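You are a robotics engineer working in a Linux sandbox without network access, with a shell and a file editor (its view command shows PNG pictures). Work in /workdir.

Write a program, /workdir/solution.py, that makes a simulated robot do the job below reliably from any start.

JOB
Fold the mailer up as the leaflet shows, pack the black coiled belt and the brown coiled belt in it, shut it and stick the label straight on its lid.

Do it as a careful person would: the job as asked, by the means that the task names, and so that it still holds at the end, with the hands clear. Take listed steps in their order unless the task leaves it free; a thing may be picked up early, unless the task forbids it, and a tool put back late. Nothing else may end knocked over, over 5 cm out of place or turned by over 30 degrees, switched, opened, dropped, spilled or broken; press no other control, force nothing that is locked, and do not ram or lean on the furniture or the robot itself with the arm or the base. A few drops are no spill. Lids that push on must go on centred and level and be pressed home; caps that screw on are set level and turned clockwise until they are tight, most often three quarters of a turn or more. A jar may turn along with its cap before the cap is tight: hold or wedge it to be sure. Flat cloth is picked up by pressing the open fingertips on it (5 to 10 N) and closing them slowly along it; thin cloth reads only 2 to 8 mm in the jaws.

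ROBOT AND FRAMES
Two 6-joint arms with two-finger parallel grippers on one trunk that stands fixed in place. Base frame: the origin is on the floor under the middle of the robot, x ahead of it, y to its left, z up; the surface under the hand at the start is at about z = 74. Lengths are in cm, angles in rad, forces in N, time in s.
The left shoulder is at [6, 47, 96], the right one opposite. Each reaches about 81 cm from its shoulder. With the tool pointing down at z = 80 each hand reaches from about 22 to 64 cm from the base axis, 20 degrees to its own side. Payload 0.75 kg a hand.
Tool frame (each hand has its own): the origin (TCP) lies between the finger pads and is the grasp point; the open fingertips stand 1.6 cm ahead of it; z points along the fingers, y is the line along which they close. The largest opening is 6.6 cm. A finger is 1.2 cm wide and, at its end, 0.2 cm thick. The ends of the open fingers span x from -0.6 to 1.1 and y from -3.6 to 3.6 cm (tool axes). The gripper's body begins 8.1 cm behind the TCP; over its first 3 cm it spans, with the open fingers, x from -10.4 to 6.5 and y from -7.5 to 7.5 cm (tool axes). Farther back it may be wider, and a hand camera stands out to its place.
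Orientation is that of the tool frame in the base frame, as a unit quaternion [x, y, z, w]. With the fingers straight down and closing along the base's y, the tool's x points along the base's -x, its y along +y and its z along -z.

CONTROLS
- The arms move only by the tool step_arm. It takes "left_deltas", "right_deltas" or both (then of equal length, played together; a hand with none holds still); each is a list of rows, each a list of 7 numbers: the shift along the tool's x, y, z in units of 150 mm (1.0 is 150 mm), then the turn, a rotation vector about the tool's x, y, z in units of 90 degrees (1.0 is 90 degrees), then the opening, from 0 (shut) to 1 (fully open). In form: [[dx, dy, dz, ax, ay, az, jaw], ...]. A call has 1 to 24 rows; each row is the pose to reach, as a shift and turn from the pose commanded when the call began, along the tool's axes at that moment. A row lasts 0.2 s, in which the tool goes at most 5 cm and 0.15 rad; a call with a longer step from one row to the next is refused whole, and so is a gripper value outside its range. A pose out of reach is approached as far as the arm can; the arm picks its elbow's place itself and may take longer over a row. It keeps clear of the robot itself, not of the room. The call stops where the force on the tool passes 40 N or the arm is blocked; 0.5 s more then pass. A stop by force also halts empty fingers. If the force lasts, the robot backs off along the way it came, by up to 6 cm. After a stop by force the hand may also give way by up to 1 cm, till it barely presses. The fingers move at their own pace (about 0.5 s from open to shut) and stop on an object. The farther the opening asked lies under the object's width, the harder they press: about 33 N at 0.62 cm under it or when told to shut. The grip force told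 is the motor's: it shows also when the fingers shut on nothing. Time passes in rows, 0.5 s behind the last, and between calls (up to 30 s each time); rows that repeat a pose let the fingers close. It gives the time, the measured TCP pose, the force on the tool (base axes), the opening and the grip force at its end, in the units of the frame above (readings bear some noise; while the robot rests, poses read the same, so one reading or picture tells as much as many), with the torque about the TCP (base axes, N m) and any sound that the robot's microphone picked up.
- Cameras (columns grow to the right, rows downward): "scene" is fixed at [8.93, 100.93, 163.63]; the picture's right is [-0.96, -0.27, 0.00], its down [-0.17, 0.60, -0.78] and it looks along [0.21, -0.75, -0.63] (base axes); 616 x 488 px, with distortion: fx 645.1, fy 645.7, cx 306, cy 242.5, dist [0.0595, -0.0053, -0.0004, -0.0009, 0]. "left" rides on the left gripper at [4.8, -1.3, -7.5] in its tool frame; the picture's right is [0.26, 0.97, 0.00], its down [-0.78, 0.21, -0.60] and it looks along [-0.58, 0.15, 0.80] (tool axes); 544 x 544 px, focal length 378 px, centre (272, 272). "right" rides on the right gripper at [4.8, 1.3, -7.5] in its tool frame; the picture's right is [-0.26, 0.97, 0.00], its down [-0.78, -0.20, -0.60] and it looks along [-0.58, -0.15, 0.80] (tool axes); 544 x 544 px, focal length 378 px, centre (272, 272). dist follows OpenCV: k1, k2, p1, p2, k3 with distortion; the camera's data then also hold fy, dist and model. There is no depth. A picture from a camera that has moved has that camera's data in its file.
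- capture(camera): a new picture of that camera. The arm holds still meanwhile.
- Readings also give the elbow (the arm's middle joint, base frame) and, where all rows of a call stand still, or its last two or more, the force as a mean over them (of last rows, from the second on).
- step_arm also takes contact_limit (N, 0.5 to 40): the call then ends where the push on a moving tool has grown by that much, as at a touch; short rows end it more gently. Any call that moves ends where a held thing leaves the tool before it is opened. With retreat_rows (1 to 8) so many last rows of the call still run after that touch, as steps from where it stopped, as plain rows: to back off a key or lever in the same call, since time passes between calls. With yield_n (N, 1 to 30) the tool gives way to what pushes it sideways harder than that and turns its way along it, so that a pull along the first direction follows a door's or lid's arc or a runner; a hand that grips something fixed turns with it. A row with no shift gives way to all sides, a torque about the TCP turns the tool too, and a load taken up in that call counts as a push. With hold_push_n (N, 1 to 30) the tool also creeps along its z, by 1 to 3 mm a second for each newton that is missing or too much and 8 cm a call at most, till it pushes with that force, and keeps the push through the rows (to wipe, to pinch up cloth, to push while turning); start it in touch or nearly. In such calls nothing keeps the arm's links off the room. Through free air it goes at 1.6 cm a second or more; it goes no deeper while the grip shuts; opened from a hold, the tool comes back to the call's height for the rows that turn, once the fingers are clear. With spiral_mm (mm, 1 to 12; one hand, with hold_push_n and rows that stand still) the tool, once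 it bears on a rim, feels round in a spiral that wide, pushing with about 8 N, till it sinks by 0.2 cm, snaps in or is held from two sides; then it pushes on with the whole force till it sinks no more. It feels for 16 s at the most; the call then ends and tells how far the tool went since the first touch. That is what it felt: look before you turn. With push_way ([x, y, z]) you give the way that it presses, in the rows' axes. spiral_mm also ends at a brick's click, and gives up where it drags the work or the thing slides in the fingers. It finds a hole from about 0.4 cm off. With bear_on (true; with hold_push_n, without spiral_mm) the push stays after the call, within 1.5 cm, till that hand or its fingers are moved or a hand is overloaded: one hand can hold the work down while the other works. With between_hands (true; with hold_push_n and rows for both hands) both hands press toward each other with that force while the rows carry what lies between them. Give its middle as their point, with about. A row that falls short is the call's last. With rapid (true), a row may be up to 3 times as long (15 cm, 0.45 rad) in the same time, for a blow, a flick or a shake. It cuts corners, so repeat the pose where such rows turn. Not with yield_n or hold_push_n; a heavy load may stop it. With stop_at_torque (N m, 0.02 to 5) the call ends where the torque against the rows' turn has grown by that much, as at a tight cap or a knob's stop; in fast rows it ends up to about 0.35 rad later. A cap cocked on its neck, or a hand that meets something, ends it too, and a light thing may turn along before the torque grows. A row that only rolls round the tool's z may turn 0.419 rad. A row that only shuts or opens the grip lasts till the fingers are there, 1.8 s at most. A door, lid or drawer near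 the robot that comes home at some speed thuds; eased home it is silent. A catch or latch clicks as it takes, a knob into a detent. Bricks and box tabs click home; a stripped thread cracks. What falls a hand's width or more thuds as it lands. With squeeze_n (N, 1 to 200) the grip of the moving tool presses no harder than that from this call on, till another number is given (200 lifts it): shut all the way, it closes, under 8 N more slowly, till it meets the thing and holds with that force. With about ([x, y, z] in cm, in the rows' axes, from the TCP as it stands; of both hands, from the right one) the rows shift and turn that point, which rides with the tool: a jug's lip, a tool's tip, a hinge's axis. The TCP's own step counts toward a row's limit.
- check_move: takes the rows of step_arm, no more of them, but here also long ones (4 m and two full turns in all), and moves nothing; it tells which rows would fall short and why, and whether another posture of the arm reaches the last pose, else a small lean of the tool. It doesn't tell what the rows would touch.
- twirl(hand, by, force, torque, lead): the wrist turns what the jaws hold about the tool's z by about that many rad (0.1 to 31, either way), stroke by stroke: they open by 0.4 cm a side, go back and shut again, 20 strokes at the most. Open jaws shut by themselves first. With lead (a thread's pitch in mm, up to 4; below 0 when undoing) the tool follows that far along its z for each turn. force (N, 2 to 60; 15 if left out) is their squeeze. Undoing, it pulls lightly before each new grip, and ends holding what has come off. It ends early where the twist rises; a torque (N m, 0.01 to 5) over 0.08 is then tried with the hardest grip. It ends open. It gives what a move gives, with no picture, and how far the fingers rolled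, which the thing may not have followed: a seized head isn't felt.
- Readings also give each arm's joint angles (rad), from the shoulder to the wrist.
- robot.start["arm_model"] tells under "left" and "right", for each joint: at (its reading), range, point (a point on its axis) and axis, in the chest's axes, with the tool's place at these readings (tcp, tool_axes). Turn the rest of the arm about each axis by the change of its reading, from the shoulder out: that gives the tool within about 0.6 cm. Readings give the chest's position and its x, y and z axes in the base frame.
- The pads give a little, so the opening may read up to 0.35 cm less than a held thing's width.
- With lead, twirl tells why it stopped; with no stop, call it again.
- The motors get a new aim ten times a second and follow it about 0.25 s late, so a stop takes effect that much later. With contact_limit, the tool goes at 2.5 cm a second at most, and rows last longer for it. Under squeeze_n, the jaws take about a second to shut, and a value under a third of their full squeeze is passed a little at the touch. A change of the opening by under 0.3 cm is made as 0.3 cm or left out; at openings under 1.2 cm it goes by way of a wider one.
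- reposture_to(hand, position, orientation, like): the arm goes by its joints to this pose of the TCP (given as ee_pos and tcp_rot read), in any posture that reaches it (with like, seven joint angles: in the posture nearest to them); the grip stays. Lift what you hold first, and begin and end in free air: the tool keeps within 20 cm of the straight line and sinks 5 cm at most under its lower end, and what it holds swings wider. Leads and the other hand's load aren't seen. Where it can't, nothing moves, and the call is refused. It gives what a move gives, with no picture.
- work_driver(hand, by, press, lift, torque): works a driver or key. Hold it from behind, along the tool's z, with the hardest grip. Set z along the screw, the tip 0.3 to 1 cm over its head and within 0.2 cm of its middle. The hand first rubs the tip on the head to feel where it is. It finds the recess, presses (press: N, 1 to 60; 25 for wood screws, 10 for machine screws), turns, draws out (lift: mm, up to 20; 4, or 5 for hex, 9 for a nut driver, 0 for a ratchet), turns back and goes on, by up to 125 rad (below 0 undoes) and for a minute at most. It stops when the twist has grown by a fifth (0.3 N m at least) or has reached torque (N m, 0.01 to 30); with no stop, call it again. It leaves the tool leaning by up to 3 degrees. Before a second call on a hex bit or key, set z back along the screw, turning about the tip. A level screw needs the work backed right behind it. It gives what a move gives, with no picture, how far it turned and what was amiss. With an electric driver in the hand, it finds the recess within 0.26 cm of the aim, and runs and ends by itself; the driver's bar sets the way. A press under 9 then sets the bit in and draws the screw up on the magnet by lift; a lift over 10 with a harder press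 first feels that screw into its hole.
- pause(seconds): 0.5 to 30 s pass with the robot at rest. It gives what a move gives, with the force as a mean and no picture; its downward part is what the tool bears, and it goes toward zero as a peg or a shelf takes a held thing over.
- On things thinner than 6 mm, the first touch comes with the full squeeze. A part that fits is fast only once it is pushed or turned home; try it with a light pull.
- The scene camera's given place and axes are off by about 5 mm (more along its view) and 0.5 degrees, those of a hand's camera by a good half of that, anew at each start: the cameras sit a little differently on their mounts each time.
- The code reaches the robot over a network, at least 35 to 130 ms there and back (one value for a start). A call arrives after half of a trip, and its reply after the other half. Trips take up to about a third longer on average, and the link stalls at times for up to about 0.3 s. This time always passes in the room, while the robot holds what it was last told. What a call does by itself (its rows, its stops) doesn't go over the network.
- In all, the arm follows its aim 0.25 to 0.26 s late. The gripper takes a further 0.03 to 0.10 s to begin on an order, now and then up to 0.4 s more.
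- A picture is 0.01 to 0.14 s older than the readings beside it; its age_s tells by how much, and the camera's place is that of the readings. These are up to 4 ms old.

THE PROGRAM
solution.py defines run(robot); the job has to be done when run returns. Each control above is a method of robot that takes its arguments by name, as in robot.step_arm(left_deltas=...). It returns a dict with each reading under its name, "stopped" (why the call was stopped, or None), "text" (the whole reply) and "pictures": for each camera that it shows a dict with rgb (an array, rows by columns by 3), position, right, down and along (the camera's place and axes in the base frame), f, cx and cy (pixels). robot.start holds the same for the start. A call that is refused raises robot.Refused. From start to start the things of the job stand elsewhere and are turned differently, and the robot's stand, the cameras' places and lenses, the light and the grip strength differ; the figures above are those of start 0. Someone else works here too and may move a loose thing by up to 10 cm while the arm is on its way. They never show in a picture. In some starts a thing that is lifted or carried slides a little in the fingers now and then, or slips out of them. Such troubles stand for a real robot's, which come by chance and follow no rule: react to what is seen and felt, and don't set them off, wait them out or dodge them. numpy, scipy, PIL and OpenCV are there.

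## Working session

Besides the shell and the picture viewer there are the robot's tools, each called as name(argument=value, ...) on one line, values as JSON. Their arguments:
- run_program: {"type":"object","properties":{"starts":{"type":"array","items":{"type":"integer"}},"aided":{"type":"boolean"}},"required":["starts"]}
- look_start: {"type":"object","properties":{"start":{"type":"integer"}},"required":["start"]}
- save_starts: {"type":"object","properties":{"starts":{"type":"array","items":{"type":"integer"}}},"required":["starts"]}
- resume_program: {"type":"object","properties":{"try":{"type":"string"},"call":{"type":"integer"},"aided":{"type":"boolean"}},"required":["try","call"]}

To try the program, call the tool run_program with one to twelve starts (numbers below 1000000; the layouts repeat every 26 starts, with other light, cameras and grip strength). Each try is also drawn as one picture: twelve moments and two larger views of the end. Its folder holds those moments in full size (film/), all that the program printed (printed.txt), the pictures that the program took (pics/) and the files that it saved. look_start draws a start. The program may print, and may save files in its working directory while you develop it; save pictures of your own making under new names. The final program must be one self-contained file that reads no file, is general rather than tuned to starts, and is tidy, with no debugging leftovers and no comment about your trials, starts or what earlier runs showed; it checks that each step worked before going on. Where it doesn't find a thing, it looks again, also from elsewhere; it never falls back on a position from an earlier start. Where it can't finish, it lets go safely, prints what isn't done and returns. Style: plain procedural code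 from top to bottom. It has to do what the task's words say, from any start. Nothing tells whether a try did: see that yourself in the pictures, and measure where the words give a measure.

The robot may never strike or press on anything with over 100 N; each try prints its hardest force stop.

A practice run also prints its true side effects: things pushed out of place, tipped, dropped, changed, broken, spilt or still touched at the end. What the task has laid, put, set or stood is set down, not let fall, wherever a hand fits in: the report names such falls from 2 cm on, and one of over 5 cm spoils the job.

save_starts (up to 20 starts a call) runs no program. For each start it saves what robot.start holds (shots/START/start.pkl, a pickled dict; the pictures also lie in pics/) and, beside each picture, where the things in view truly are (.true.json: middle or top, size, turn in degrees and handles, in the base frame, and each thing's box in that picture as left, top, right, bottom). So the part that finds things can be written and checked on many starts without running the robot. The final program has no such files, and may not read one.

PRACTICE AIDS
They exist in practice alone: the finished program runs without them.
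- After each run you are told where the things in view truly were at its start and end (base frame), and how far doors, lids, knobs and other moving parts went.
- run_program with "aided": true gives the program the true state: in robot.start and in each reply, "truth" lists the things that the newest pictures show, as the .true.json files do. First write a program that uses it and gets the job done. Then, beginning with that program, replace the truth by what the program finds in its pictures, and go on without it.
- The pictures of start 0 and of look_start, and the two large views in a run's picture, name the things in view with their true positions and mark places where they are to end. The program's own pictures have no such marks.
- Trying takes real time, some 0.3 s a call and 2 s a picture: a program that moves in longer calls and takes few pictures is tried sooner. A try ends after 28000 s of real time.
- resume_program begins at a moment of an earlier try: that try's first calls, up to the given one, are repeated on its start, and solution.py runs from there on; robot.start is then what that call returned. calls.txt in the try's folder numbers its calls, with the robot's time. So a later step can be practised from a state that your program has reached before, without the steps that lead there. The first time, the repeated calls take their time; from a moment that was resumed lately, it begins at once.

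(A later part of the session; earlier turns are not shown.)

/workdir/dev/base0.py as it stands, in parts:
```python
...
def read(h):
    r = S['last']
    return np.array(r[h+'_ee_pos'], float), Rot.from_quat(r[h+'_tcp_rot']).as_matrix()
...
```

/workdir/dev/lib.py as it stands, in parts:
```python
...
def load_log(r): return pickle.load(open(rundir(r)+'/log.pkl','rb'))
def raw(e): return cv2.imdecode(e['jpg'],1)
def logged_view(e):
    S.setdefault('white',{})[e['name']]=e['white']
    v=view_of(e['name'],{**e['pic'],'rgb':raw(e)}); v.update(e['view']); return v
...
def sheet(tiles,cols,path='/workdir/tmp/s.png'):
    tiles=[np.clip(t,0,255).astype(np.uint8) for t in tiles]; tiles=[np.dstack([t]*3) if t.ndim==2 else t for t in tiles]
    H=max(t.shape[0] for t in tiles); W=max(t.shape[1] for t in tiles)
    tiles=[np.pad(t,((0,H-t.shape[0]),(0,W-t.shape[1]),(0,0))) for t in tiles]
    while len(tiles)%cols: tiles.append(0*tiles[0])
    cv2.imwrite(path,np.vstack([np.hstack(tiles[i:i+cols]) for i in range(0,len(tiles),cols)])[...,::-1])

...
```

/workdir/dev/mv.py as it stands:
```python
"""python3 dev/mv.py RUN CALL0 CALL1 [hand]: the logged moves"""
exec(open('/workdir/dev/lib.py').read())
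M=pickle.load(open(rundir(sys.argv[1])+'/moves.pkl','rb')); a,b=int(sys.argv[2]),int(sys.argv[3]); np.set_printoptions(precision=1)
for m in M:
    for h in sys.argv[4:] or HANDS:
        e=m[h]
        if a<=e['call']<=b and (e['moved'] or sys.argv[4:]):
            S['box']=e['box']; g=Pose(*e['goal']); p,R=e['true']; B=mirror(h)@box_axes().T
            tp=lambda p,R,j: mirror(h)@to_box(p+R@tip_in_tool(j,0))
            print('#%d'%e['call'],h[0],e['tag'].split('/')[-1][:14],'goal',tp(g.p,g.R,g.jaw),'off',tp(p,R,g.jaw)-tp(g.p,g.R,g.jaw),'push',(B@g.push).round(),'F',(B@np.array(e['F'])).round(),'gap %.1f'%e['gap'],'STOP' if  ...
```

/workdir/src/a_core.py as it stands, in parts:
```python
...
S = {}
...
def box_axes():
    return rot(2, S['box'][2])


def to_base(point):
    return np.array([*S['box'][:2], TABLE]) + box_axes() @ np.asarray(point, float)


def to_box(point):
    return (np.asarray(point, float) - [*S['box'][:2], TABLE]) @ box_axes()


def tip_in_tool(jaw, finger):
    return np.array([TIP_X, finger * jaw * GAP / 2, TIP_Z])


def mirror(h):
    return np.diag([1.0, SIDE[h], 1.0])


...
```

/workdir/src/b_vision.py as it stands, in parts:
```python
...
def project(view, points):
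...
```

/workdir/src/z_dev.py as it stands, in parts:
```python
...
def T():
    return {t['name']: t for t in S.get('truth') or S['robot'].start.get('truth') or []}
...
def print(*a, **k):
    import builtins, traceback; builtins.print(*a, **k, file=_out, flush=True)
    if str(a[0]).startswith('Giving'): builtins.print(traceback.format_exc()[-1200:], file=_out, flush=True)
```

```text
truly, at the end (base frame, cm): label middle [43.9, -31.5, 81.5], turned -128.0 degrees; mailer left wall top middle [25.0, -36.3, 80.1], turned to 87.2 degrees (shut 90.0, open 0.0); mailer lid middle [25.2, -44.8, 79.9], turned to 91.3 degrees (shut 90.0, open 0.0); mailer left lid wing middle [25.1, -37.1, 77.7], turned to 89.0 degrees (shut 90.0, open 0.0); mailer left inner wall middle [25.0, -36.7, 77.2], turned to 92.1 degrees (shut 90.0, open 0.0); mailer left outer wall middle [25.0, -36.0, 77.1], turned to 89.5 degrees (shut 90.0, open 0.0); mailer back wall middle [30.2, -44.8, 77.1], turned to 90.8 degrees (shut 90.0, open 0.0); mailer tuck flap middle [20.2, -44.9, 77.1], turned to 88.3 degrees (shut 90.0, open 0.0); mailer front wall middle [19.9, -44.9, 77.1], turned to 89.4 degrees (shut 90.0, open 0.0); mailer right wall top middle [25.1, -53.3, 80.1], turned to 77.7 degrees (shut 90.0, open 0.0); mailer right lid wing middle [25.3, -52.2, 77.7], turned to 99.2 degrees (shut 90.0, open 0.0); mailer right inner wall middle [25.1, -53.0, 77.3], turned to 101.5 degrees (shut 90.0, open 0.0); mailer right outer wall middle [25.2, -53.7, 77.1], turned to 89.7 degrees (shut 90.0, open 0.0); mailer right front ear middle [22.2, -53.4, 77.0], turned to 89.5 degrees (shut 90.0, open 0.0); coiled belt middle [43.4, 30.8, 74.9], turned -130.0 degrees; label feeder middle [47.3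, -34.1, 77.7], turned -128.0 degrees
truly, parts that move: mailer left front ear turns from 90 (shut) to 0 (open) degrees: -0 at the start, -29.6 to 139.1 on the way, 89.4 at the end; mailer left inner wall turns from 90 (shut) to 0 (open) degrees: -0 at the start, -0.1 to 109.9 on the way, 92.1 at the end; mailer left wall top turns from 90 (shut) to 0 (open) degrees: -0 at the start, -1 to 97.3 on the way, 87.2 at the end; mailer left outer wall turns from 90 (shut) to 0 (open) degrees: -0 at the start, -1.5 to 90.5 on the way, 89.5 at the end; mailer right front ear turns from 90 (shut) to 0 (open) degrees: -0 at the start, -29.6 to 132.8 on the way, 89.5 at the end; mailer right outer wall turns from 90 (shut) to 0 (open) degrees: -0 at the start, -11 to 90.5 on the way, 89.7 at the end; mailer right wall top turns from 90 (shut) to 0 (open) degrees: -0 at the start, -0.7 to 99.3 on the way, 77.7 at the end; mailer right inner wall turns from 90 (shut) to 0 (open) degrees: -0 at the start, -0 to 109 on the way, 101.5 at the end

start 263: the program ran to its end; ended at 1657 s after 628 calls; force stops 0; side effects: none; picture: runs/091_start263/film.png
truly, at the start (base frame, cm): mailer middle [34.5, -0.2, 74.1], turned -122.0 degrees; coiled belt middle [57.8, 29.9, 74.9], turned -177.0 degrees; mailer inside top [34.8, -0.4, 74.3], turned -122.0 degrees; coiled belt middle [34.8, 22.9, 74.9], turned 113.0 degrees; label middle [34.4, -30.5, 81.5], turned -71.0 degrees; coiled belt middle [43.4, 35.8, 74.9], turned -130.0 degrees; mailer left inner wall middle [44.1, 15.4, 74.1], turned to -0.0 degrees (shut 90.0, open 0.0); mailer left wall top middle [42.4, 12.6, 74.1], turned to -0.0 degrees (shut 90.0, open 0.0); mailer right outer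 wall middle [28.3, -10.2, 74.1], turned to -0.0 degrees (shut 90.0, open 0.0); mailer left front ear middle [33.4, 13.2, 74.1], turned to -0.0 degrees (shut 90.0, open 0.0); mailer right wall top middle [26.5, -13.0, 74.1], turned to -0.0 degrees (shut 90.0, open 0.0); mailer right front ear middle [22.1, -5.1, 74.1], turned to -0.0 degrees (shut 90.0, open 0.0); mailer left outer wall middle [40.7, 9.9, 74.1], turned to -0.0 degrees (shut 90.0, open 0.0); mailer right inner wall middle [24.8, -15.7, 74.1], turned to -0.0 degrees (shut 90.0, open 0.0); mailer right back ear middle [35.6, -13.5, 74.1], turned to 0.0 degrees (shut 90.0, open 0.0); mailer front wall middle [27.6, 4.1, 74.1], turned to 0.0 degrees (shut 90.0, open 0.0)
truly, at the end (base frame, cm): label middle [42.9, 7.2, 80.0], turned -72.0 degrees; label feeder middle [38.5, -29.1, 77.7], turned -71.0 degrees; coiled belt middle [43.4, 35.8, 74.9], turned -130.0 degrees; mailer left wall top middle [39.9, 17.8, 80.0], turned to 93.5 degrees (shut 90.0, open 0.0); mailer left outer wall middle [39.8, 18.1, 77.1], turned to 89.5 degrees (shut 90.0, open 0.0); mailer left lid wing middle [40.4, 16.7, 77.7], turned to 99.8 degrees (shut 90.0, open 0.0); mailer lid middle [42.5, 9.7, 79.8], turned to 91.5 degrees (shut 90.0, open 0.0); mailer front wall middle [37.5, 8.2, 77.1], turned to 89.3 degrees (shut 90.0, open 0.0); mailer tuck flap middle [37.7, 8.3, 77.0], turned to 88.1 degrees (shut 90.0, open 0.0); mailer back wall middle [47.3, 11.2, 77.1], turned to 91.2 degrees (shut 90.0, open 0.0); mailer right wall top middle [44.9, 1.5, 80.0], turned to 94.7 degrees (shut 90.0, open 0.0); mailer right lid wing middle [44.7, 2.6, 77.7], turned to 98.3 degrees (shut 90.0, open 0.0)
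truly, parts that move: mailer left inner wall turns from 90 (shut) to 0 (open) degrees: -0 at the start, -0 to 109.2 on the way, 85.8 at the end; mailer left wall top turns from 90 (shut) to 0 (open) degrees: -0 at the start, -0.6 to 94.9 on the way, 93.5 at the end; mailer right outer wall turns from 90 (shut) to 0 (open) degrees: -0 at the start, -8 to 90.4 on the way, 89.6 at the end; mailer left front ear turns from 90 (shut) to 0 (open) degrees: -0 at the start, -24.6 to 135.8 on the way, 89.4 at the end; mailer right wall top turns from 90 (shut) to 0 (open) degrees: -0 at the start, -0.3 to 99.4 on the way, 94.7 at the end; mailer right front ear turns from 90 (shut) to 0 (open) degrees: -0 at the start, -24.6 to 136.2 on the way, 89.4 at the end; mailer left outer wall turns from 90 (shut) to 0 (open) degrees: -0 at the start, -1.5 to 91.9 on the way, 89.5 at the end; mailer right inner wall turns from 90 (shut) to 0 (open) degrees: -0 at the start, -0.1 to 109.5 on the way, 84.5 at the end

start 264: the program ran to its end; ended at 1462 s after 544 calls; force stops 0; side effects: none; picture: runs/091_start264/film.png
truly, at the start (base frame, cm): mailer middle [28.3, 7.5, 74.1], turned -107.0 degrees; coiled belt middle [52.2, 20.6, 74.9], turned 123.0 degrees; mailer inside top [28.6, 7.3, 74.3], turned -107.0 degrees; coiled belt middle [52.3, 30.2, 74.9], turned 98.0 degrees; label middle [41.1, -31.9, 81.5], turned -53.0 degrees; mailer right back ear middle [32.7, -5.1, 74.1], turned to 0.0 degrees (shut 90.0, open 0.0); mailer right lid wing middle [40.8, -6.6, 74.1], turned to 0.0 degrees (shut 90.0, open 0.0); mailer right outer wall middle [24.8, -3.8, 74.1], turned to -0.0 degrees (shut 90.0, open 0.0); mailer back wall middle [36.0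, 5.1, 74.1], turned to -0.0 degrees (shut 90.0, open 0.0); mailer right wall top middle [23.9, -7.0, 74.1], turned to -0.0 degrees (shut 90.0, open 0.0); mailer lid middle [43.6, 2.8, 74.1], turned to -0.0 degrees (shut 90.0, open 0.0); mailer right inner wall middle [22.9, -10.0, 74.1], turned to -0.0 degrees (shut 90.0, open 0.0); mailer tuck flap middle [50.8, 0.6, 74.1], turned to -0.0 degrees (shut 90.0, open 0.0); mailer right front ear middle [17.5, -0.5, 74.1], turned to -0.0 degrees (shut 90.0, open 0.0); mailer left wall top middle [32.6, 21.9, 74.1], turned to -0.0 degrees (shut 90.0, open 0.0); mailer left inner wall middle [33.6, 24.9, 74.1], turned to -0.0 degrees (shut 90.0, open 0.0)
truly, at the end (base frame, cm): mailer inside top [24.1, -42.4, 74.3], turned -96.0 degrees; label middle [41.1, -31.9, 81.5], turned -53.0 degrees; mailer left wall top middle [24.6, -33.9, 80.1], turned to 90.4 degrees (shut 90.0, open 0.0); mailer lid middle [23.8, -42.3, 79.9], turned to 91.3 degrees (shut 90.0, open 0.0); mailer left lid wing middle [24.7, -34.7, 77.7], turned to 89.0 degrees (shut 90.0, open 0.0); mailer left inner wall middle [24.6, -34.2, 77.2], turned to 88.9 degrees (shut 90.0, open 0.0); mailer left outer wall middle [24.7, -33.5, 77.1], turned to 89.5 degrees (shut 90.0, open 0.0); mailer back wall middle [28.8, -42.9, 77.1], turned to 90.8 degrees (shut 90.0, open 0.0); mailer right wall top middle [22.8, -50.8, 80.1], turned to 77.0 degrees (shut 90.0, open 0.0); mailer front wall middle [18.6, -41.8, 77.1], turned to 89.4 degrees (shut 90.0, open 0.0); mailer right lid wing middle [23.1, -49.7, 77.7], turned to 99.5 degrees (shut 90.0, open 0.0); mailer right inner wall middle [22.9, -50.4, 77.3], turned to 102.1 degrees (shut 90.0, open 0.0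); coiled belt middle [38.4, 35.8, 74.9], turned -130.0 degrees; mailer right outer wall middle [22.8, -51.1, 77.1], turned to 89.7 degrees (shut 90.0, open 0.0); label feeder middle [44.6, -29.3, 77.7], turned -53.0 degrees
truly, parts that move: mailer right back ear turns from 90 (shut) to 0 (open) degrees: 0 at the start, -17.9 to 153.9 on the way, 89.5 at the end; mailer right lid wing turns from 90 (shut) to 0 (open) degrees: 0 at the start, -1.8 to 167.9 on the way, 99.5 at the end; mailer right outer wall turns from 90 (shut) to 0 (open) degrees: -0 at the start, -11.1 to 90.4 on the way, 89.7 at the end; mailer back wall turns from 90 (shut) to 0 (open) degrees: -0 at the start, -0 to 101.9 on the way, 90.8 at the end; mailer right wall top turns from 90 (shut) to 0 (open) degrees: -0 at the start, -0.4 to 99.2 on the way, 77 at the end; mailer lid turns from 90 (shut) to 0 (open) degrees: -0 at the start, -10 to 91.5 on the way, 91.3 at the end; mailer right inner wall turns from 90 (shut) to 0 (open) degrees: -0 at the start, -0 to 109.2 on the way, 102.1 at the end; mailer tuck flap turns from 90 (shut) to 0 (open) degrees: -0 at the start, -0 to 116.4 on the way, 88.2 at the end

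start 265: the program ran to its end; ended at 1371 s after 506 calls; force stops 0; side effects: none; picture: runs/091_start265/film.png
truly, at the start (base frame, cm): mailer middle [34.6, -2.6, 74.1], turned -73.0 degrees; coiled belt middle [48.4, 22.2, 74.9], turned 87.0 degrees; mailer inside top [34.9, -2.5, 74.3], turned -73.0 degrees; coiled belt middle [68.5, 34.0, 74.9], turned 136.0 degrees; label middle [54.5, -35.3, 81.5], turned -95.0 degrees; mailer right front ear middle [30.0, -15.1, 74.1], turned to -0.0 degrees (shut 90.0, open 0.0); mailer right outer wall middle [38.0, -13.9, 74.1], turned to -0.0 degrees (shut 90.0, open 0.0); mailer right wall top middle [38.9, -17.0, 74.1], turned to -0.0 degrees (shut 90.0, open 0.0); mailer front wall middle [26.8, -4.9, 74.1], turned to 0.0 degrees (shut 90.0, open 0.0); mailer right inner wall middle [39.8, -20.1, 74.1], turned to -0.0 degrees (shut 90.0, open 0.0); mailer right back ear middle [45.3, -10.6, 74.1], turned to 0.0 degrees (shut 90.0, open 0.0); mailer left inner wall middle [29.3, 14.9, 74.1], turned to -0.0 degrees (shut 90.0, open 0.0); mailer left wall top middle [30.2, 11.9, 74.1], turned to -0.0 degrees (shut 90.0, open 0.0); mailer back wall middle [42.3, -0.2, 74.1], turned to -0.0 degrees (shut 90.0, open 0.0); mailer left outer wall middle [31.2, 8.7, 74.1], turned to -0.0 degrees (shut 90.0, open 0.0); mailer left back ear middle [39.1, 10.0, 74.1], turned to 0.0 degrees (shut 90.0, open 0.0)
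truly, at the end (base frame, cm): label middle [42.8, 4.9, 80.0], turned -75.0 degrees; mailer left wall top middle [40.5, 15.8, 80.1], turned to 88.9 degrees (shut 90.0, open 0.0); mailer left outer wall middle [40.5, 16.1, 77.1], turned to 89.5 degrees (shut 90.0, open 0.0); coiled belt middle [48.4, 30.8, 74.9], turned -130.0 degrees; mailer left inner wall middle [40.6, 15.4, 77.2], turned to 90.4 degrees (shut 90.0, open 0.0); mailer left lid wing middle [40.9, 14.7, 77.7], turned to 97.9 degrees (shut 90.0, open 0.0); mailer lid middle [42.5, 7.5, 79.8], turned to 91.5 degrees (shut 90.0, open 0.0); label feeder middle [58.8, -35.7, 77.7], turned -95.0 degrees; mailer front wall middle [37.5, 6.3, 77.1], turned to 89.3 degrees (shut 90.0, open 0.0); mailer tuck flap middle [37.7, 6.3, 77.0], turned to 88.1 degrees (shut 90.0, open 0.0); mailer back wall middle [47.5, 8.6, 77.1], turned to 91.2 degrees (shut 90.0, open 0.0); floor fan vanes middle [42.6, 77.2, 99.0], turned to 0.0 degrees (shut 0.0, open 180.0); mailer right wall top middle [44.5, -0.8, 80.0], turned to 94.7 degrees (shut 90.0, open 0.0)
truly, parts that move: mailer right front ear turns from 90 (shut) to 0 (open) degrees: -0 at the start, -21.2 to 141.6 on the way, 89.4 at the end; mailer right outer wall turns from 90 (shut) to 0 (open) degrees: -0 at the start, -12.5 to 90.4 on the way, 89.6 at the end; mailer right wall top turns from 90 (shut) to 0 (open) degrees: -0 at the start, -0.4 to 99.2 on the way, 94.7 at the end; mailer front wall turns from 90 (shut) to 0 (open) degrees: 0 at the start, 0 to 144 on the way, 89.3 at the end; mailer right inner wall turns from 90 (shut) to 0 (open) degrees: -0 at the start, -0 to 111.1 on the way, 84.6 at the end; mailer right back ear turns from 90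 (shut) to 0 (open) degrees: 0 at the start, -17.4 to 153.9 on the way, 89.5 at the end; mailer left inner wall turns from 90 (shut) to 0 (open) degrees: -0 at the start, -0.2 to 110.1 on the way, 90.4 at the end; mailer left wall top turns from 90 (shut) to 0 (open) degrees: -0 at the start, -0.1 to 94.9 on the way, 88.9 at the end

start 269: the program ran to its end; ended at 1509 s after 576 calls; force stops 0; side effects: none; picture: runs/091_start269/film.png
truly, at the start (base frame, cm): mailer middle [35.7, 5.9, 74.1], turned -94.0 degrees; coiled belt middle [57.9, 30.3, 74.9], turned -62.0 degrees; mailer inside top [36.1, 5.9, 74.3], turned -94.0 degrees; coiled belt middle [61.2, 15.0, 74.9], turned -19.0 degrees; label middle [32.1, -29.2, 81.5], turned -97.0 degrees; mailer left wall top middle [36.6, 21.0, 74.1], turned to -0.0 degrees (shut 90.0, open 0.0); mailer left inner wall middle [36.8, 24.2, 74.1], turned to -0.0 degrees (shut 90.0, open 0.0); mailer left outer wall middle [36.4, 17.7, 74.1], turned to -0.0 degrees (shut 90.0, open 0.0); mailer left back ear middle [44.3, 16.2, 74.1], turned to 0.0 degrees (shut 90.0, open 0.0); coiled belt middle [43.4, 30.8, 74.9], turned -130.0 degrees; mailer left front ear middle [28.4, 17.2, 74.1], turned to -0.0 degrees (shut 90.0, open 0.0); mailer left lid wing middle [52.4, 14.8, 74.1], turned to 0.0 degrees (shut 90.0, open 0.0); mailer right front ear middle [27.1, -4.3, 74.1], turned to -0.0 degrees (shut 90.0, open 0.0); mailer back wall middle [43.8, 5.4, 74.1], turned to -0.0 degrees (shut 90.0, open 0.0); mailer right wall top middle [34.8, -9.1, 74.1], turned to -0.0 degrees (shut 90.0, open 0.0); mailer right outer wall middle [35.0, -5.8, 74.1], turned to -0.0 degrees (shut 90.0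, open 0.0)
truly, at the end (base frame, cm): label middle [42.4, 6.9, 80.0], turned -77.0 degrees; label feeder middle [36.4, -29.7, 77.7], turned -97.0 degrees; coiled belt middle [43.4, 30.8, 74.9], turned -130.0 degrees; mailer left wall top middle [40.5, 17.5, 80.0], turned to 93.8 degrees (shut 90.0, open 0.0); mailer left outer wall middle [40.5, 17.8, 77.1], turned to 89.5 degrees (shut 90.0, open 0.0); mailer left inner wall middle [40.6, 17.1, 77.1], turned to 85.5 degrees (shut 90.0, open 0.0); mailer left lid wing middle [40.9, 16.4, 77.7], turned to 97.9 degrees (shut 90.0, open 0.0); mailer lid middle [42.4, 9.2, 79.8], turned to 91.5 degrees (shut 90.0, open 0.0); mailer front wall middle [37.3, 8.0, 77.1], turned to 89.3 degrees (shut 90.0, open 0.0); mailer tuck flap middle [37.6, 8.1, 77.0], turned to 88.1 degrees (shut 90.0, open 0.0); mailer back wall middle [47.3, 10.2, 77.1], turned to 91.2 degrees (shut 90.0, open 0.0); floor fan vanes middle [37.6, 77.2, 99.0], turned to 0.0 degrees (shut 0.0, open 180.0)
truly, parts that move: mailer left wall top turns from 90 (shut) to 0 (open) degrees: -0 at the start, -0.3 to 95 on the way, 93.8 at the end; mailer left inner wall turns from 90 (shut) to 0 (open) degrees: -0 at the start, -0.6 to 110.1 on the way, 85.5 at the end; mailer left outer wall turns from 90 (shut) to 0 (open) degrees: -0 at the start, -1.4 to 90.8 on the way, 89.5 at the end; mailer left back ear turns from 90 (shut) to 0 (open) degrees: 0 at the start, -67.1 to 144.3 on the way, 89.5 at the end; mailer left front ear turns from 90 (shut) to 0 (open) degrees: -0 at the start, -23.9 to 137.3 on the way, 89.4 at the end; mailer left lid wing turns from 90 (shut) to 0 (open) degrees: 0 at the start, 0 to 164.8 on the way, 97.9 at the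 end; mailer right front ear turns from 90 (shut) to 0 (open) degrees: -0 at the start, -23.9 to 138.1 on the way, 89.4 at the end; mailer back wall turns from 90 (shut) to 0 (open) degrees: -0 at the start, -0 to 102.2 on the way, 91.2 at the end

start 275: the program ran to its end; ended at 1621 s after 625 calls; force stops 1, the hardest at 40 N; side effects: none; picture: runs/091_start275/film.png
truly, at the start (base frame, cm): mailer middle [29.9, 9.2, 74.1], turned -71.0 degrees; coiled belt middle [27.8, 47.3, 74.9], turned -160.0 degrees; mailer inside top [30.3, 9.3, 74.3], turned -71.0 degrees; coiled belt middle [56.6, 23.1, 74.9], turned 23.0 degrees; label middle [37.6, -23.8, 81.5], turned -61.0 degrees; mailer right outer wall middle [33.7, -2.0, 74.1], turned to -0.0 degrees (shut 90.0, open 0.0); mailer right wall top middle [34.8, -5.1, 74.1], turned to -0.0 degrees (shut 90.0, open 0.0); mailer right back ear middle [40.9, 1.6, 74.1], turned to 0.0 degrees (shut 90.0, open 0.0); mailer right inner wall middle [35.8, -8.1, 74.1], turned to -0.0 degrees (shut 90.0, open 0.0); mailer back wall middle [37.6, 11.8, 74.1], turned to -0.0 degrees (shut 90.0, open 0.0); mailer left back ear middle [33.9, 21.9, 74.1], turned to 0.0 degrees (shut 90.0, open 0.0); mailer right lid wing middle [48.3, 5.1, 74.1], turned to 0.0 degrees (shut 90.0, open 0.0); mailer front wall middle [22.2, 6.6, 74.1], turned to 0.0 degrees (shut 90.0, open 0.0); mailer left lid wing middle [41.9, 23.7, 74.1], turned to 0.0 degrees (shut 90.0, open 0.0); mailer left wall top middle [25.0, 23.5, 74.1], turned to -0.0 degrees (shut 90.0, open 0.0); mailer left inner wall middle [24.0, 26.5, 74.1], turned to -0.0 degrees (shut 90.0, open 0.0)
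truly, at the end (base frame, cm): label middle [42.6, 5.2, 80.0], turned -70.0 degrees; coiled belt middle [43.4, 40.8, 74.9], turned -130.0 degrees; mailer left wall top middle [39.0, 15.7, 80.0], turned to 92.4 degrees (shut 90.0, open 0.0); label feeder middle [41.3, -21.7, 77.7], turned -61.0 degrees; mailer left outer wall middle [38.9, 16.0, 77.1], turned to 89.5 degrees (shut 90.0, open 0.0); mailer left inner wall middle [39.1, 15.3, 77.2], turned to 86.9 degrees (shut 90.0, open 0.0); mailer left lid wing middle [39.4, 14.6, 77.7], turned to 98.4 degrees (shut 90.0, open 0.0); mailer lid middle [41.7, 7.6, 79.8], turned to 91.5 degrees (shut 90.0, open 0.0); mailer front wall middle [36.7, 6.0, 77.1], turned to 89.3 degrees (shut 90.0, open 0.0); mailer tuck flap middle [37.0, 6.1, 77.0], turned to 88.1 degrees (shut 90.0, open 0.0); mailer back wall middle [46.5, 9.2, 77.1], turned to 91.2 degrees (shut 90.0, open 0.0)
truly, parts that move: mailer right outer wall turns from 90 (shut) to 0 (open) degrees: -0 at the start, -13 to 90.4 on the way, 89.6 at the end; mailer right wall top turns from 90 (shut) to 0 (open) degrees: -0 at the start, -0.3 to 99.1 on the way, 94.7 at the end; mailer right back ear turns from 90 (shut) to 0 (open) degrees: 0 at the start, -19.3 to 155.6 on the way, 89.5 at the end; mailer right inner wall turns from 90 (shut) to 0 (open) degrees: -0 at the start, -0 to 109.6 on the way, 84.5 at the end; mailer back wall turns from 90 (shut) to 0 (open) degrees: -0 at the start, -0 to 102.3 on the way, 91.2 at the end; mailer left back ear turns from 90 (shut) to 0 (open) degrees: 0 at the start, -67.3 to 147.2 on the way, 89.5 at the end; mailer right lid wing turns from 90 (shut) to 0 (open) degrees: 0 at the start, -1.7 to 167.6 on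 the way, 99.5 at the end; mailer front wall turns from 90 (shut) to 0 (open) degrees: 0 at the start, 0 to 149.7 on the way, 89.3 at the end
```

```bash
cd /workdir/runs; for s in 261 264; do echo == $s; tail -32 091_start$s/out.txt | cut -c1-190; done
```

```text
== 261
shut_lid/shut_mailer t=1329 #484 |  
shut_lid/shut_mailer t=1356 #495 | tuck=85 lw=98  ERR:rw=90/100
shut_lid/shut_mailer t=1388 #507 |   AGREE 0.05 BOXERR [-0.5  1.3 -2.4] ERR:rw=90/100 tilt 13
shut_lid/shut_mailer t=1400 #511 |   AGREE 0.10 BOXERR [-0.5  1.4 -2.4] ERR:rw=90/100 tilt 13
shut_lid/shut_mailer t=1413 #515 |   AGREE 0.09 BOXERR [-0.5  1.4 -2.4] ERR:rw=90/100 tilt 14
shut_lid/shut_mailer t=1425 #519 |   AGREE 0.09 BOXERR [-0.5  1.4 -2.4] ERR:rw=90/100 tilt 14
Trying to shut the lid: the mailer is not seen clearly
shut_lid/recover t=1451 #529 |   AGREE -0.20 BOXERR [17.5 52.6 10.6]
shut_lid/recover t=1460 #533 |   AGREE -0.25 BOXERR [17.5 52.6 10.6]
shut_lid/recover t=1470 #537 |   AGREE -0.26 BOXERR [17.5 52.6 10.6]
shut_lid/recover t=1480 #541 |   AGREE -0.24 BOXERR [17.5 52.6 10.6]
Trying to see the mailer: the mailer is not seen clearly
shut_lid/recover t=1500 #549 |   AGREE -0.15 BOXERR [17.5 52.6 10.6] ERR:rt=90/78
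shut_lid/recover t=1512 #553 |   AGREE -0.18 BOXERR [17.5 52.6 10.6] ERR:rt=90/78
shut_lid/recover t=1525 #557 |   AGREE -0.20 BOXERR [17.5 52.6 10.6] ERR:rt=90/78
shut_lid/recover t=1538 #561 |   AGREE -0.21 BOXERR [17.5 52.6 10.6] ERR:rt=90/78
Trying to see the mailer: the mailer is not seen clearly
Giving up: the mailer is nowhere to be seen.  Not done: shutting the lid, sticking the label on.
Traceback (most recent call last):
  File "solution.py", line 2391, in run
    steps[0][1]()
    ~~~~~~~~~~~^^
  File "solution.py", line 2378, in shut_lid
    ensure('shut the lid', lambda: S['fold']['lid'] > 86 and S['fold']['tuck'] > 75, shut_mailer, 'left')
    ~~~~~~^^^^^^^^^^^^^^^^^^^^^^^^^^^^^^^^^^^^^^^^^^^^^^^^^^^^^^^^^^^^^^^^^^^^^^^^^^^^^^^^^^^^^^^^^^^^^^^
  File "solution.py", line 2312, in ensure
    recover()
    ~~~~~~~^^
  File "solution.py", line 2303, in recover
    raise Trouble('the mailer is nowhere to be seen')
<run_path>.Trouble: the mailer is nowhere to be seen

== 264
shut_lid/shut_mailer t=1222 #453 |  
shut_lid/shut_mailer t=1249 #464 | lw=96  ERR:rw=90/100
shut_lid/shut_mailer t=1279 #476 |   AGREE 0.03 BOXERR [-0.5  1.5 -1.1] ERR:rw=90/100 tilt 14
shut_lid/shut_mailer t=1290 #480 |   AGREE 0.09 BOXERR [-0.6  1.5 -1.1] ERR:rw=90/100 tilt 15
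shut_lid/shut_mailer t=1302 #484 |   AGREE 0.08 BOXERR [-0.6  1.5 -1.1] ERR:rw=90/100 tilt 16
shut_lid/shut_mailer t=1314 #488 |   AGREE 0.07 BOXERR [-0.6  1.6 -1.1] ERR:rw=90/100 tilt 16
Trying to shut the lid: the mailer is not seen clearly
shut_lid/recover t=1340 #498 |   AGREE -0.18 BOXERR [17.7 52.7 16.9]
shut_lid/recover t=1356 #504 |   AGREE -0.23 BOXERR [17.7 52.7 16.9]
shut_lid/recover t=1374 #510 |   AGREE -0.26 BOXERR [17.7 52.7 16.9]
shut_lid/recover t=1390 #516 |   AGREE -0.27 BOXERR [17.7 52.7 16.9]
Trying to see the mailer: the mailer is not seen clearly
shut_lid/recover t=1410 #524 |   AGREE -0.25 BOXERR [17.7 52.7 16.9] ERR:rt=90/77
shut_lid/recover t=1423 #528 |   AGREE -0.20 BOXERR [17.7 52.7 16.9] ERR:rt=90/77
shut_lid/recover t=1435 #532 |   AGREE -0.20 BOXERR [17.7 52.7 16.9] ERR:rt=90/77
shut_lid/recover t=1447 #536 |   AGREE -0.19 BOXERR [17.7 52.7 16.9] ERR:rt=90/77
Trying to see the mailer: the mailer is not seen clearly
Giving up: the mailer is nowhere to be seen.  Not done: shutting the lid, sticking the label on.
Traceback (most recent call last):
  File "solution.py", line 2391, in run
    steps[0][1]()
    ~~~~~~~~~~~^^
  File "solution.py", line 2378, in shut_lid
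    ensure('shut the lid', lambda: S['fold']['lid'] > 86 and S['fold']['tuck'] > 75, shut_mailer, 'left')
    ~~~~~~^^^^^^^^^^^^^^^^^^^^^^^^^^^^^^^^^^^^^^^^^^^^^^^^^^^^^^^^^^^^^^^^^^^^^^^^^^^^^^^^^^^^^^^^^^^^^^^
  File "solution.py", line 2312, in ensure
    recover()
    ~~~~~~~^^
  File "solution.py", line 2303, in recover
    raise Trouble('the mailer is nowhere to be seen')
<run_path>.Trouble: the mailer is nowhere to be seen
```

```bash
cd /workdir/runs; for s in 280 281 282 283 284 285 263 265 269 275; do echo == $s $(grep "    label \[" 091_start$s/out.txt | tail -1); grep -E "Trying|\*\*|tilt|Giving|Backing|Looking" 091_start$s/out.txt | grep -v click | cut -c1-150 | head -8; done
```

```text
== 280 label [-0.36 -2.42 6. ] 1 3 [79.8, 80.2]
Trying to fold the right wing: fold wing did not work
fold_mailer/fold_lid_flaps t=1071 #387 | rw=100  tilt 1
== 281 label [ 0.07 -2.57 6. ] 2 3 [79.8, 80.2]
== 282 label [-0.16 -2.4 6. ] 2 3 [79.8, 80.2]
Trying to find the things: the flat mailer is not seen
Trying to fold the right wing: fold wing did not work
fold_lid_flaps/take_over t=1069 #404 |   AGREE 0.24 tilt 1
fold_mailer/fold_lid_flaps t=1105 #415 |   tilt 1
== 283 label [-0.31 -2.64 6. ] 0 3 [79.8, 80.2]
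== 284 label [-0.03 -2.74 6. ] 1 3 [79.8, 80.2]
== 285 label [-0.59 -2.42 6. ] 1 3 [79.8, 80.2]
Trying to pack the brown belt: missed the brown belt
== 263 label [-0.15 -2.32 6. ] 1 3 [79.8, 80.2]
Trying to pack the black belt: missed the black belt
Trying to pack the black belt: the black belt has moved
== 265 label [-0.19 -2.5 6. ] 2 3 [79.8, 80.2]
== 269 label [-0.38 -2. 6. ] 2 3 [79.8, 80.2]
fold_mailer/fold_lid_flaps t=969 #372 moved [-1.  -0.5 -4.5] | lid=2 rw=32  AGREE 0.24 tilt 1
Trying to fold the right wing: fold wing did not work
fold_lid_flaps/take_over t=1098 #417 |   tilt 1
pack_belts/make_room_to_finish t=1162 #435 moved [-0.6  0.3 -0.3] |   tilt 1
== 275 label [ 0.04 -2.76 6. ] 1 3 [79.8, 80.2]
  ** stand_front_wall/overfold_front_wall t=371 stopped in row 3 (left hand) : the force on the tool passed its limit at 40 N (the readings are from 
Trying to stand the front wall up: stopped in row 3 (left hand): the force on the tool passed its limit at 40 N (the readings are from after the stop)
```

```bash
cd /workdir; export OMP_NUM_THREADS=1; python3 dev/mv.py 091_start261 495 530 | cut -c1-200 | head -40; cat dev/pics.py | head -20; python3 dev/pics.py 091_start261 493 495 505 507 527 529
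```

```text
#496 r lift_off goal [-0.   8.1  9.4] off [-0.3 -0.1 -0.4] push [0. 0. 0.] F [ 1. -0. -4.] gap 0.0 
#497 l travel goal [-3.3  2.   9.5] off [-0.   0.   0.2] push [0. 0. 0.] F [-3.  4.  2.] gap 0.0 
#498 l touch_down goal [-3.3  2.   7.7] off [-0.1 -0.   0.1] push [0. 0. 0.] F [ 1. -1.  2.] gap 0.0 
#499 l touch_down goal [-3.3  2.   6.1] off [ 0.  -0.3  1. ] push [0. 0. 0.] F [-1.  4. 15.] gap 0.0 
#500 l hold goal [-3.3  2.   7.1] off [-0.  -0.2  0. ] push [  0.   0. -15.] F [ 3. -5. 15.] gap 0.0 
#501 l lift_off goal [-3.3  2.  10.1] off [-0.  -0.1 -0.1] push [0. 0. 0.] F [ 0.  0. -4.] gap 0.0 
#502 l travel goal [-7.3  7.1 19.9] off [ 0.1  0.1 -0.3] push [0. 0. 0.] F [ 1. -5. -2.] gap 5.5 
#503 l travel goal [-8.4  7.8 21.9] off [ 0.1  0.  -0.2] push [0. 0. 0.] F [ 1. -5. -2.] gap 6.4 
#505 l travel goal [-4.2 15.4 18.7] off [0.1 0.  0. ] push [0. 0. 0.] F [-3.  4. -2.] gap 6.4 
#506 l travel goal [-1.8 18.5 17.6] off [ 0.   0.1 -0.1] push [0. 0. 0.] F [-2. -1.  2.] gap 6.4 
#508 l travel goal [-12.4   9.6  34.3] off [-0.1  0.  -0.2] push [0. 0. 0.] F [ 1.  0. -2.] gap 6.4 
#510 l travel goal [-3.6 28.2 26. ] off [-0.2 -0.  -0.1] push [0. 0. 0.] F [-0.  1.  1.] gap 6.4 
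#512 l travel goal [-12.4   9.6  34.3] off [-0.1  0.1  0. ] push [0. 0. 0.] F [ 2. -0. -1.] gap 6.4 
#514 l travel goal [-3.6 28.2 26. ] off [-0.1 -0.  -0.1] push [0. 0. 0.] F [ 0. -0.  2.] gap 6.4 
#516 l travel goal [-12.4   9.6  34.3] off [-0.1  0.1 -0. ] push [0. 0. 0.] F [ 2. -2. -0.] gap 6.4 
#518 l travel goal [-3.6 28.2 26. ] off [-0.   0.  -0.1] push [0. 0. 0.] F [-0.  0.  2.] gap 6.4 
#520 l back_off goal [-2.3 31.3 29.7] off [-0.1  0.  -0.1] push [0. 0. 0.] F [-3. -1. -2.] gap 6.4 
#521 l travel goal [-9.6 30.7 25.3] off [-0.1  0.  -0.1] push [0. 0. 0.] F [ 3. -3.  1.] gap 6.4 
#522 r back_off goal [-0.7 11.3 13.1] off [-0.   0.1 -0.4] push [0. 0. 0.] F [ 8. -3. -4.] gap 0.0 
#523 r travel goal [-24.   39.9  25.3] off [-0.2  0.1 -0.1] push [0. 0. 0.] F [ 5. -2. -0.] gap 6.6 
#524 r travel goal [-10.5  14.1  23. ] off [-0.1  0.1 -0.1] push [0. 0. 0.] F [-3.  4. -1.] gap 6.6 
#525 r travel goal [-7.2  7.6 22.6] off [-0.  0. -0.] push [0. 0. 0.] F [-4.  5.  0.] gap 6.6 
#527 r travel goal [-3.2 15.6 19.1] off [ 0.1  0.2 -0.1] push [0. 0. 0.] F [ 2. -1.  1.] gap 6.6 
#528 r travel goal [-1.6 17.5 18.7] off [ 0.   0.2 -0.1] push [0. 0. 0.] F [3. 0. 1.] gap 6.6 
#530 r travel goal [-15.2  10.2  32.8] off [-0.2 -0.2  0.1] push [0. 0. 0.] F [ 4. -6.  2.] gap 6.6 
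"""python3 dev/pics.py RUN CALL... : logged pictures at or before these calls"""
exec(open('/workdir/dev/lib.py').read())
L=load_log(sys.argv[1]); tiles=[]
for c in sys.argv[2:]:
    e=[e for e in L if e['call']<=int(c)][-1]; im=raw(e).copy(); im=np.uint8(255*(im/255.)**0.8)
    cv2.putText(im,'%d %s'%(e['call'],e['tag'][-30:]),(4,16),0,0.5,(255,255,0),1); tiles.append(cv2.resize(im,(420,420),interpolation=cv2.INTER_AREA))
sheet(tiles,min(3,len(tiles)))
```

View /workdir/tmp/s.png

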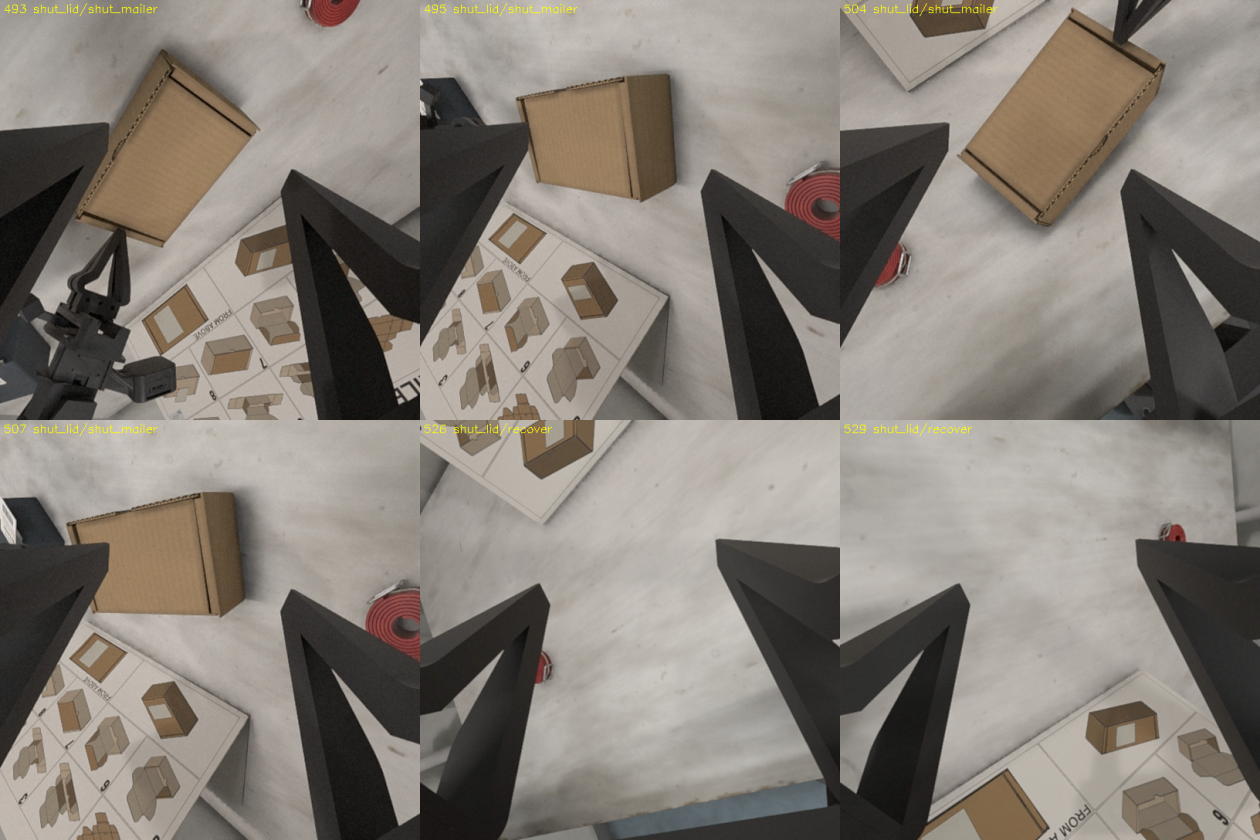

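```bash
cd /workdir; export OMP_NUM_THREADS=1; cat dev/mv.py; cat > tmp/hl.py <<'EOF'
exec(open('/workdir/dev/lib.py').read())
import glob
for d in sorted(glob.glob('/workdir/runs/091*')+glob.glob('/workdir/runs/087*')):
    M=pickle.load(open(d+'/moves.pkl','rb')); out=[]
    idx=[i for i,m in enumerate(M) if 'hold_for_lid' in m['right']['tag']]
    if not idx: continue
    i0=idx[-1]; i1=next(i for i in range(i0+1,len(M)) if M[i]['right']['moved'] and 'lift_off' in M[i]['right']['tag'])
    for i in (i0-1,i0,i1-1):
        m=M[i]['right']; S['box']=M[i0]['right']['box']; p,R=m['true']
        out.append(mirror('right')@to_box(p+R@tip_in_tool(0,0)))
    m=M[i1]['right']; F=mirror('right')@box_axes().T@np.array(m['F'])
    o=open(d+'/out.txt').read()
    print(d[-8:],*[np.round(x,2) for x in out],np.round(F))
EOF
python3 tmp/hl.py
```

```text
"""python3 dev/mv.py RUN CALL0 CALL1 [hand]: the logged moves"""
exec(open('/workdir/dev/lib.py').read())
M=pickle.load(open(rundir(sys.argv[1])+'/moves.pkl','rb')); a,b=int(sys.argv[2]),int(sys.argv[3]); np.set_printoptions(precision=1)
for m in M:
    for h in sys.argv[4:] or HANDS:
        e=m[h]
        if a<=e['call']<=b and (e['moved'] or sys.argv[4:]):
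            S['box']=e['box']; g=Pose(*e['goal']); p,R=e['true']; B=mirror(h)@box_axes().T
            tp=lambda p,R,j: mirror(h)@to_box(p+R@tip_in_tool(j,0))
            print('#%d'%e['call'],h[0],e['tag'].split('/')[-1][:14],'goal',tp(g.p,g.R,g.jaw),'off',tp(p,R,g.jaw)-tp(g.p,g.R,g.jaw),'push',(B@g.push).round(),'F',(B@np.array(e['F'])).round(),'gap %.1f'%e['gap'],'STOP' if e['stopped'] else '')
start210 [-0.39  7.9   6.37] [-0.36  7.87  6.24] [-0.39  7.85  6.24] [-1. -1. -4.]
start215 [-0.18  8.12  6.36] [-0.17  8.07  6.28] [-0.16  8.05  6.28] [-0. -0. -4.]
start218 [-0.21  7.82  6.34] [-0.18  7.89  6.2 ] [-0.27  7.98  6.17] [-0. -1. -4.]
start220 [-0.25  7.8   6.44] [-0.32  8.01  6.11] [-0.47  7.9   6.05] [ 1. -0. -4.]
start221 [-0.3   7.67  6.13] [-0.31  7.71  6.03] [-0.41  7.73  6.03] [-1. -0. -4.]
start222 [-0.33  8.05  6.42] [-0.28  8.05  6.24] [-0.28  8.07  6.23] [ 1. -2. -4.]
start223 [-0.19  7.68  6.35] [-0.34  7.81  5.97] [-0.62  7.8   5.92] [ 1.  0. -4.]
start224 [-0.25  7.85  6.28] [-0.27  7.89  6.15] [-0.27  7.9   6.14] [-0.  0. -4.]
start225 [-0.03  7.88  6.39] [-0.03  7.97  6.22] [-0.14  7.98  6.19] [ 1. -1. -4.]
start226 [-0.36  7.61  6.34] [-0.42  7.69  6.16] [-0.71  7.54  6.08] [-1. -1. -3.]
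start227 [-0.41  7.6   6.41] [-0.51  7.71  6.1 ] [-0.61  7.75  6.07] [ 2. -2. -4.]
start261 [-0.44  7.88  6.41] [-0.42  7.88  6.17] [-0.43  7.89  6.13] [ 1. -0. -4.]
start263 [-0.22  7.7   6.42] [-0.24  7.79  6.28] [-0.3   7.81  6.28] [-0.  0. -4.]
start264 [-0.24  7.9   6.37] [-0.2   8.04  6.13] [-0.33  8.    6.08] [ 1. -0. -4.]
start265 [-0.24  7.75  6.27] [-0.28  7.87  6.05] [-0.47  7.85  6.01] [ 1. -1. -5.]
start269 [-0.34  7.79  6.35] [-0.39  7.82  6.02] [-0.54  7.7   5.98] [ 0. -1. -3.]
start275 [-0.14  7.92  6.19] [-0.27  7.91  5.89] [-0.38  7.88  5.89] [ 1. -1. -5.]
start280 [-0.25  7.64  6.19] [-0.26  7.7   6.1 ] [-0.56  7.64  6.05] [ 1. -1. -4.]
start281 [-0.17  7.81  6.17] [-0.21  7.89  5.99] [-0.33  7.9   6.  ] [ 1. -1. -4.]
start282 [-0.02  7.6   6.09] [-0.01  7.6   5.95] [-0.12  7.58  5.97] [ 2. -1. -3.]
start283 [-0.35  7.76  6.33] [-0.35  7.81  6.16] [-0.48  7.75  6.12] [ 2. -2. -3.]
start284 [-0.19  7.64  6.42] [-0.39  7.76  6.07] [-0.63  7.76  6.01] [ 0. -0. -4.]
start285 [-0.03  7.71  6.02] [-0.05  7.73  6.03] [-0.05  7.74  6.02] [ 2. -0. -4.]
```

```bash
cd /workdir; export OMP_NUM_THREADS=1; cat > tmp/hl2.py <<'EOF'
exec(open('/workdir/dev/lib.py').read())
for run in sys.argv[1:]:
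    L=load_log(run); print(run)
    for e in L:
        if 'shut' in e['tag'] or 'look_inside' in e['tag']:
            t={t['name']:t for t in e['truth']}
            print('  ',e['call'],e['tag'][-24:],[t.get('mailer '+n,{}).get('now') for n in ('right wall top','right inner wall','right outer wall','right lid wing','lid')], t.get('mailer',{}).get('tilt'))
EOF
python3 tmp/hl2.py 091_start261 091_start263 | cut -c1-120 | awk 'NR<16 || /start263/,0' | head -34; cat > tmp/cr.py <<'EOF'
exec(open('/workdir/dev/lib.py').read())
tiles=[]
for run,c,pt in (('091_start261',482,6),('091_start261',493,6),('091_start261',504,8),('091_start264',451,6),('091_start264',462,6),('091_start264',473,8)):
    L=load_log(run); e=[e for e in L if e['call']<=c][-1]; v=logged_view(e); S['box']=e['box']
    u=project(v,to_base([0,-8,pt])).astype(int); im=np.pad(raw(e),((60,60),(60,60),(0,0)))[u[1]:u[1]+120,u[0]:u[0]+120]
    im=np.uint8(255*(im/255.)**0.7); tiles.append(cv2.resize(im,(400,400),interpolation=cv2.INTER_CUBIC))
sheet(tiles,3)
EOF
python3 tmp/cr.py
```

```text
091_start261
   447 ts/pack_belt/look_inside [82.6, None, None, 99.5, -0.0] 0
   450 ts/pack_belt/look_inside [None, None, None, None, -0.0] 0
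   466 ts/pack_belt/look_inside [82.6, None, None, 99.5, -0.0] 0
   469 ts/pack_belt/look_inside [None, None, None, None, -0.0] 0
   482 shut_lid/shut_mailer [95.2, 84.0, 89.6, 99.5, 40.5] 0
   484 shut_lid/shut_mailer [95.3, 84.0, 89.6, 99.5, 40.5] 0
   493 shut_lid/shut_mailer [95.3, 84.0, 89.6, 99.5, 91.4] 0
   495 shut_lid/shut_mailer [95.3, 84.0, 89.6, 99.5, 91.4] 0
   504 shut_lid/shut_mailer [94.2, 85.1, 89.5, 99.5, 91.5] 12
   507 shut_lid/shut_mailer [94.2, 85.1, 89.5, 99.5, 91.5] 13
   509 shut_lid/shut_mailer [94.2, 85.1, 89.5, 99.5, 91.4] 13
   511 shut_lid/shut_mailer [94.2, 85.1, 89.5, 99.5, 91.4] 13
   513 shut_lid/shut_mailer [94.2, 85.1, 89.5, 99.5, 91.3] 13
   515 shut_lid/shut_mailer [94.2, 85.1, 89.5, 99.5, 91.2] 14
   517 shut_lid/shut_mailer [94.2, 85.1, 89.5, 99.5, 91.2] 14
   519 shut_lid/shut_mailer [94.2, 85.1, 89.5, 99.5, 91.1] 14
   526 shut_lid/recover [None, None, None, None, None] 0
   529 shut_lid/recover [None, None, None, None, 91.3] 0
   531 shut_lid/recover [None, None, None, None, None] 0
   533 shut_lid/recover [None, None, None, None, 91.3] 0
   535 shut_lid/recover [None, None, None, None, None] 0
   537 shut_lid/recover [None, None, None, None, 91.3] 0
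   539 shut_lid/recover [None, None, None, None, None] 0
   541 shut_lid/recover [None, None, None, None, 91.3] 0
   547 shut_lid/recover [77.7, None, None, 99.2, 91.3] 0
   549 shut_lid/recover [77.7, None, None, None, 91.3] 0
   551 shut_lid/recover [77.7, None, None, 99.2, 91.3] 0
   553 shut_lid/recover [77.7, None, None, 99.2, 91.3] 0
   555 shut_lid/recover [77.7, None, None, 99.2, 91.3] 0
   557 shut_lid/recover [77.7, None, None, 99.2, 91.3] 0
   559 shut_lid/recover [77.7, None, None, 99.2, 91.3] 0
   561 shut_lid/recover [77.7, None, None, 99.2, 91.3] 0
091_start263
```

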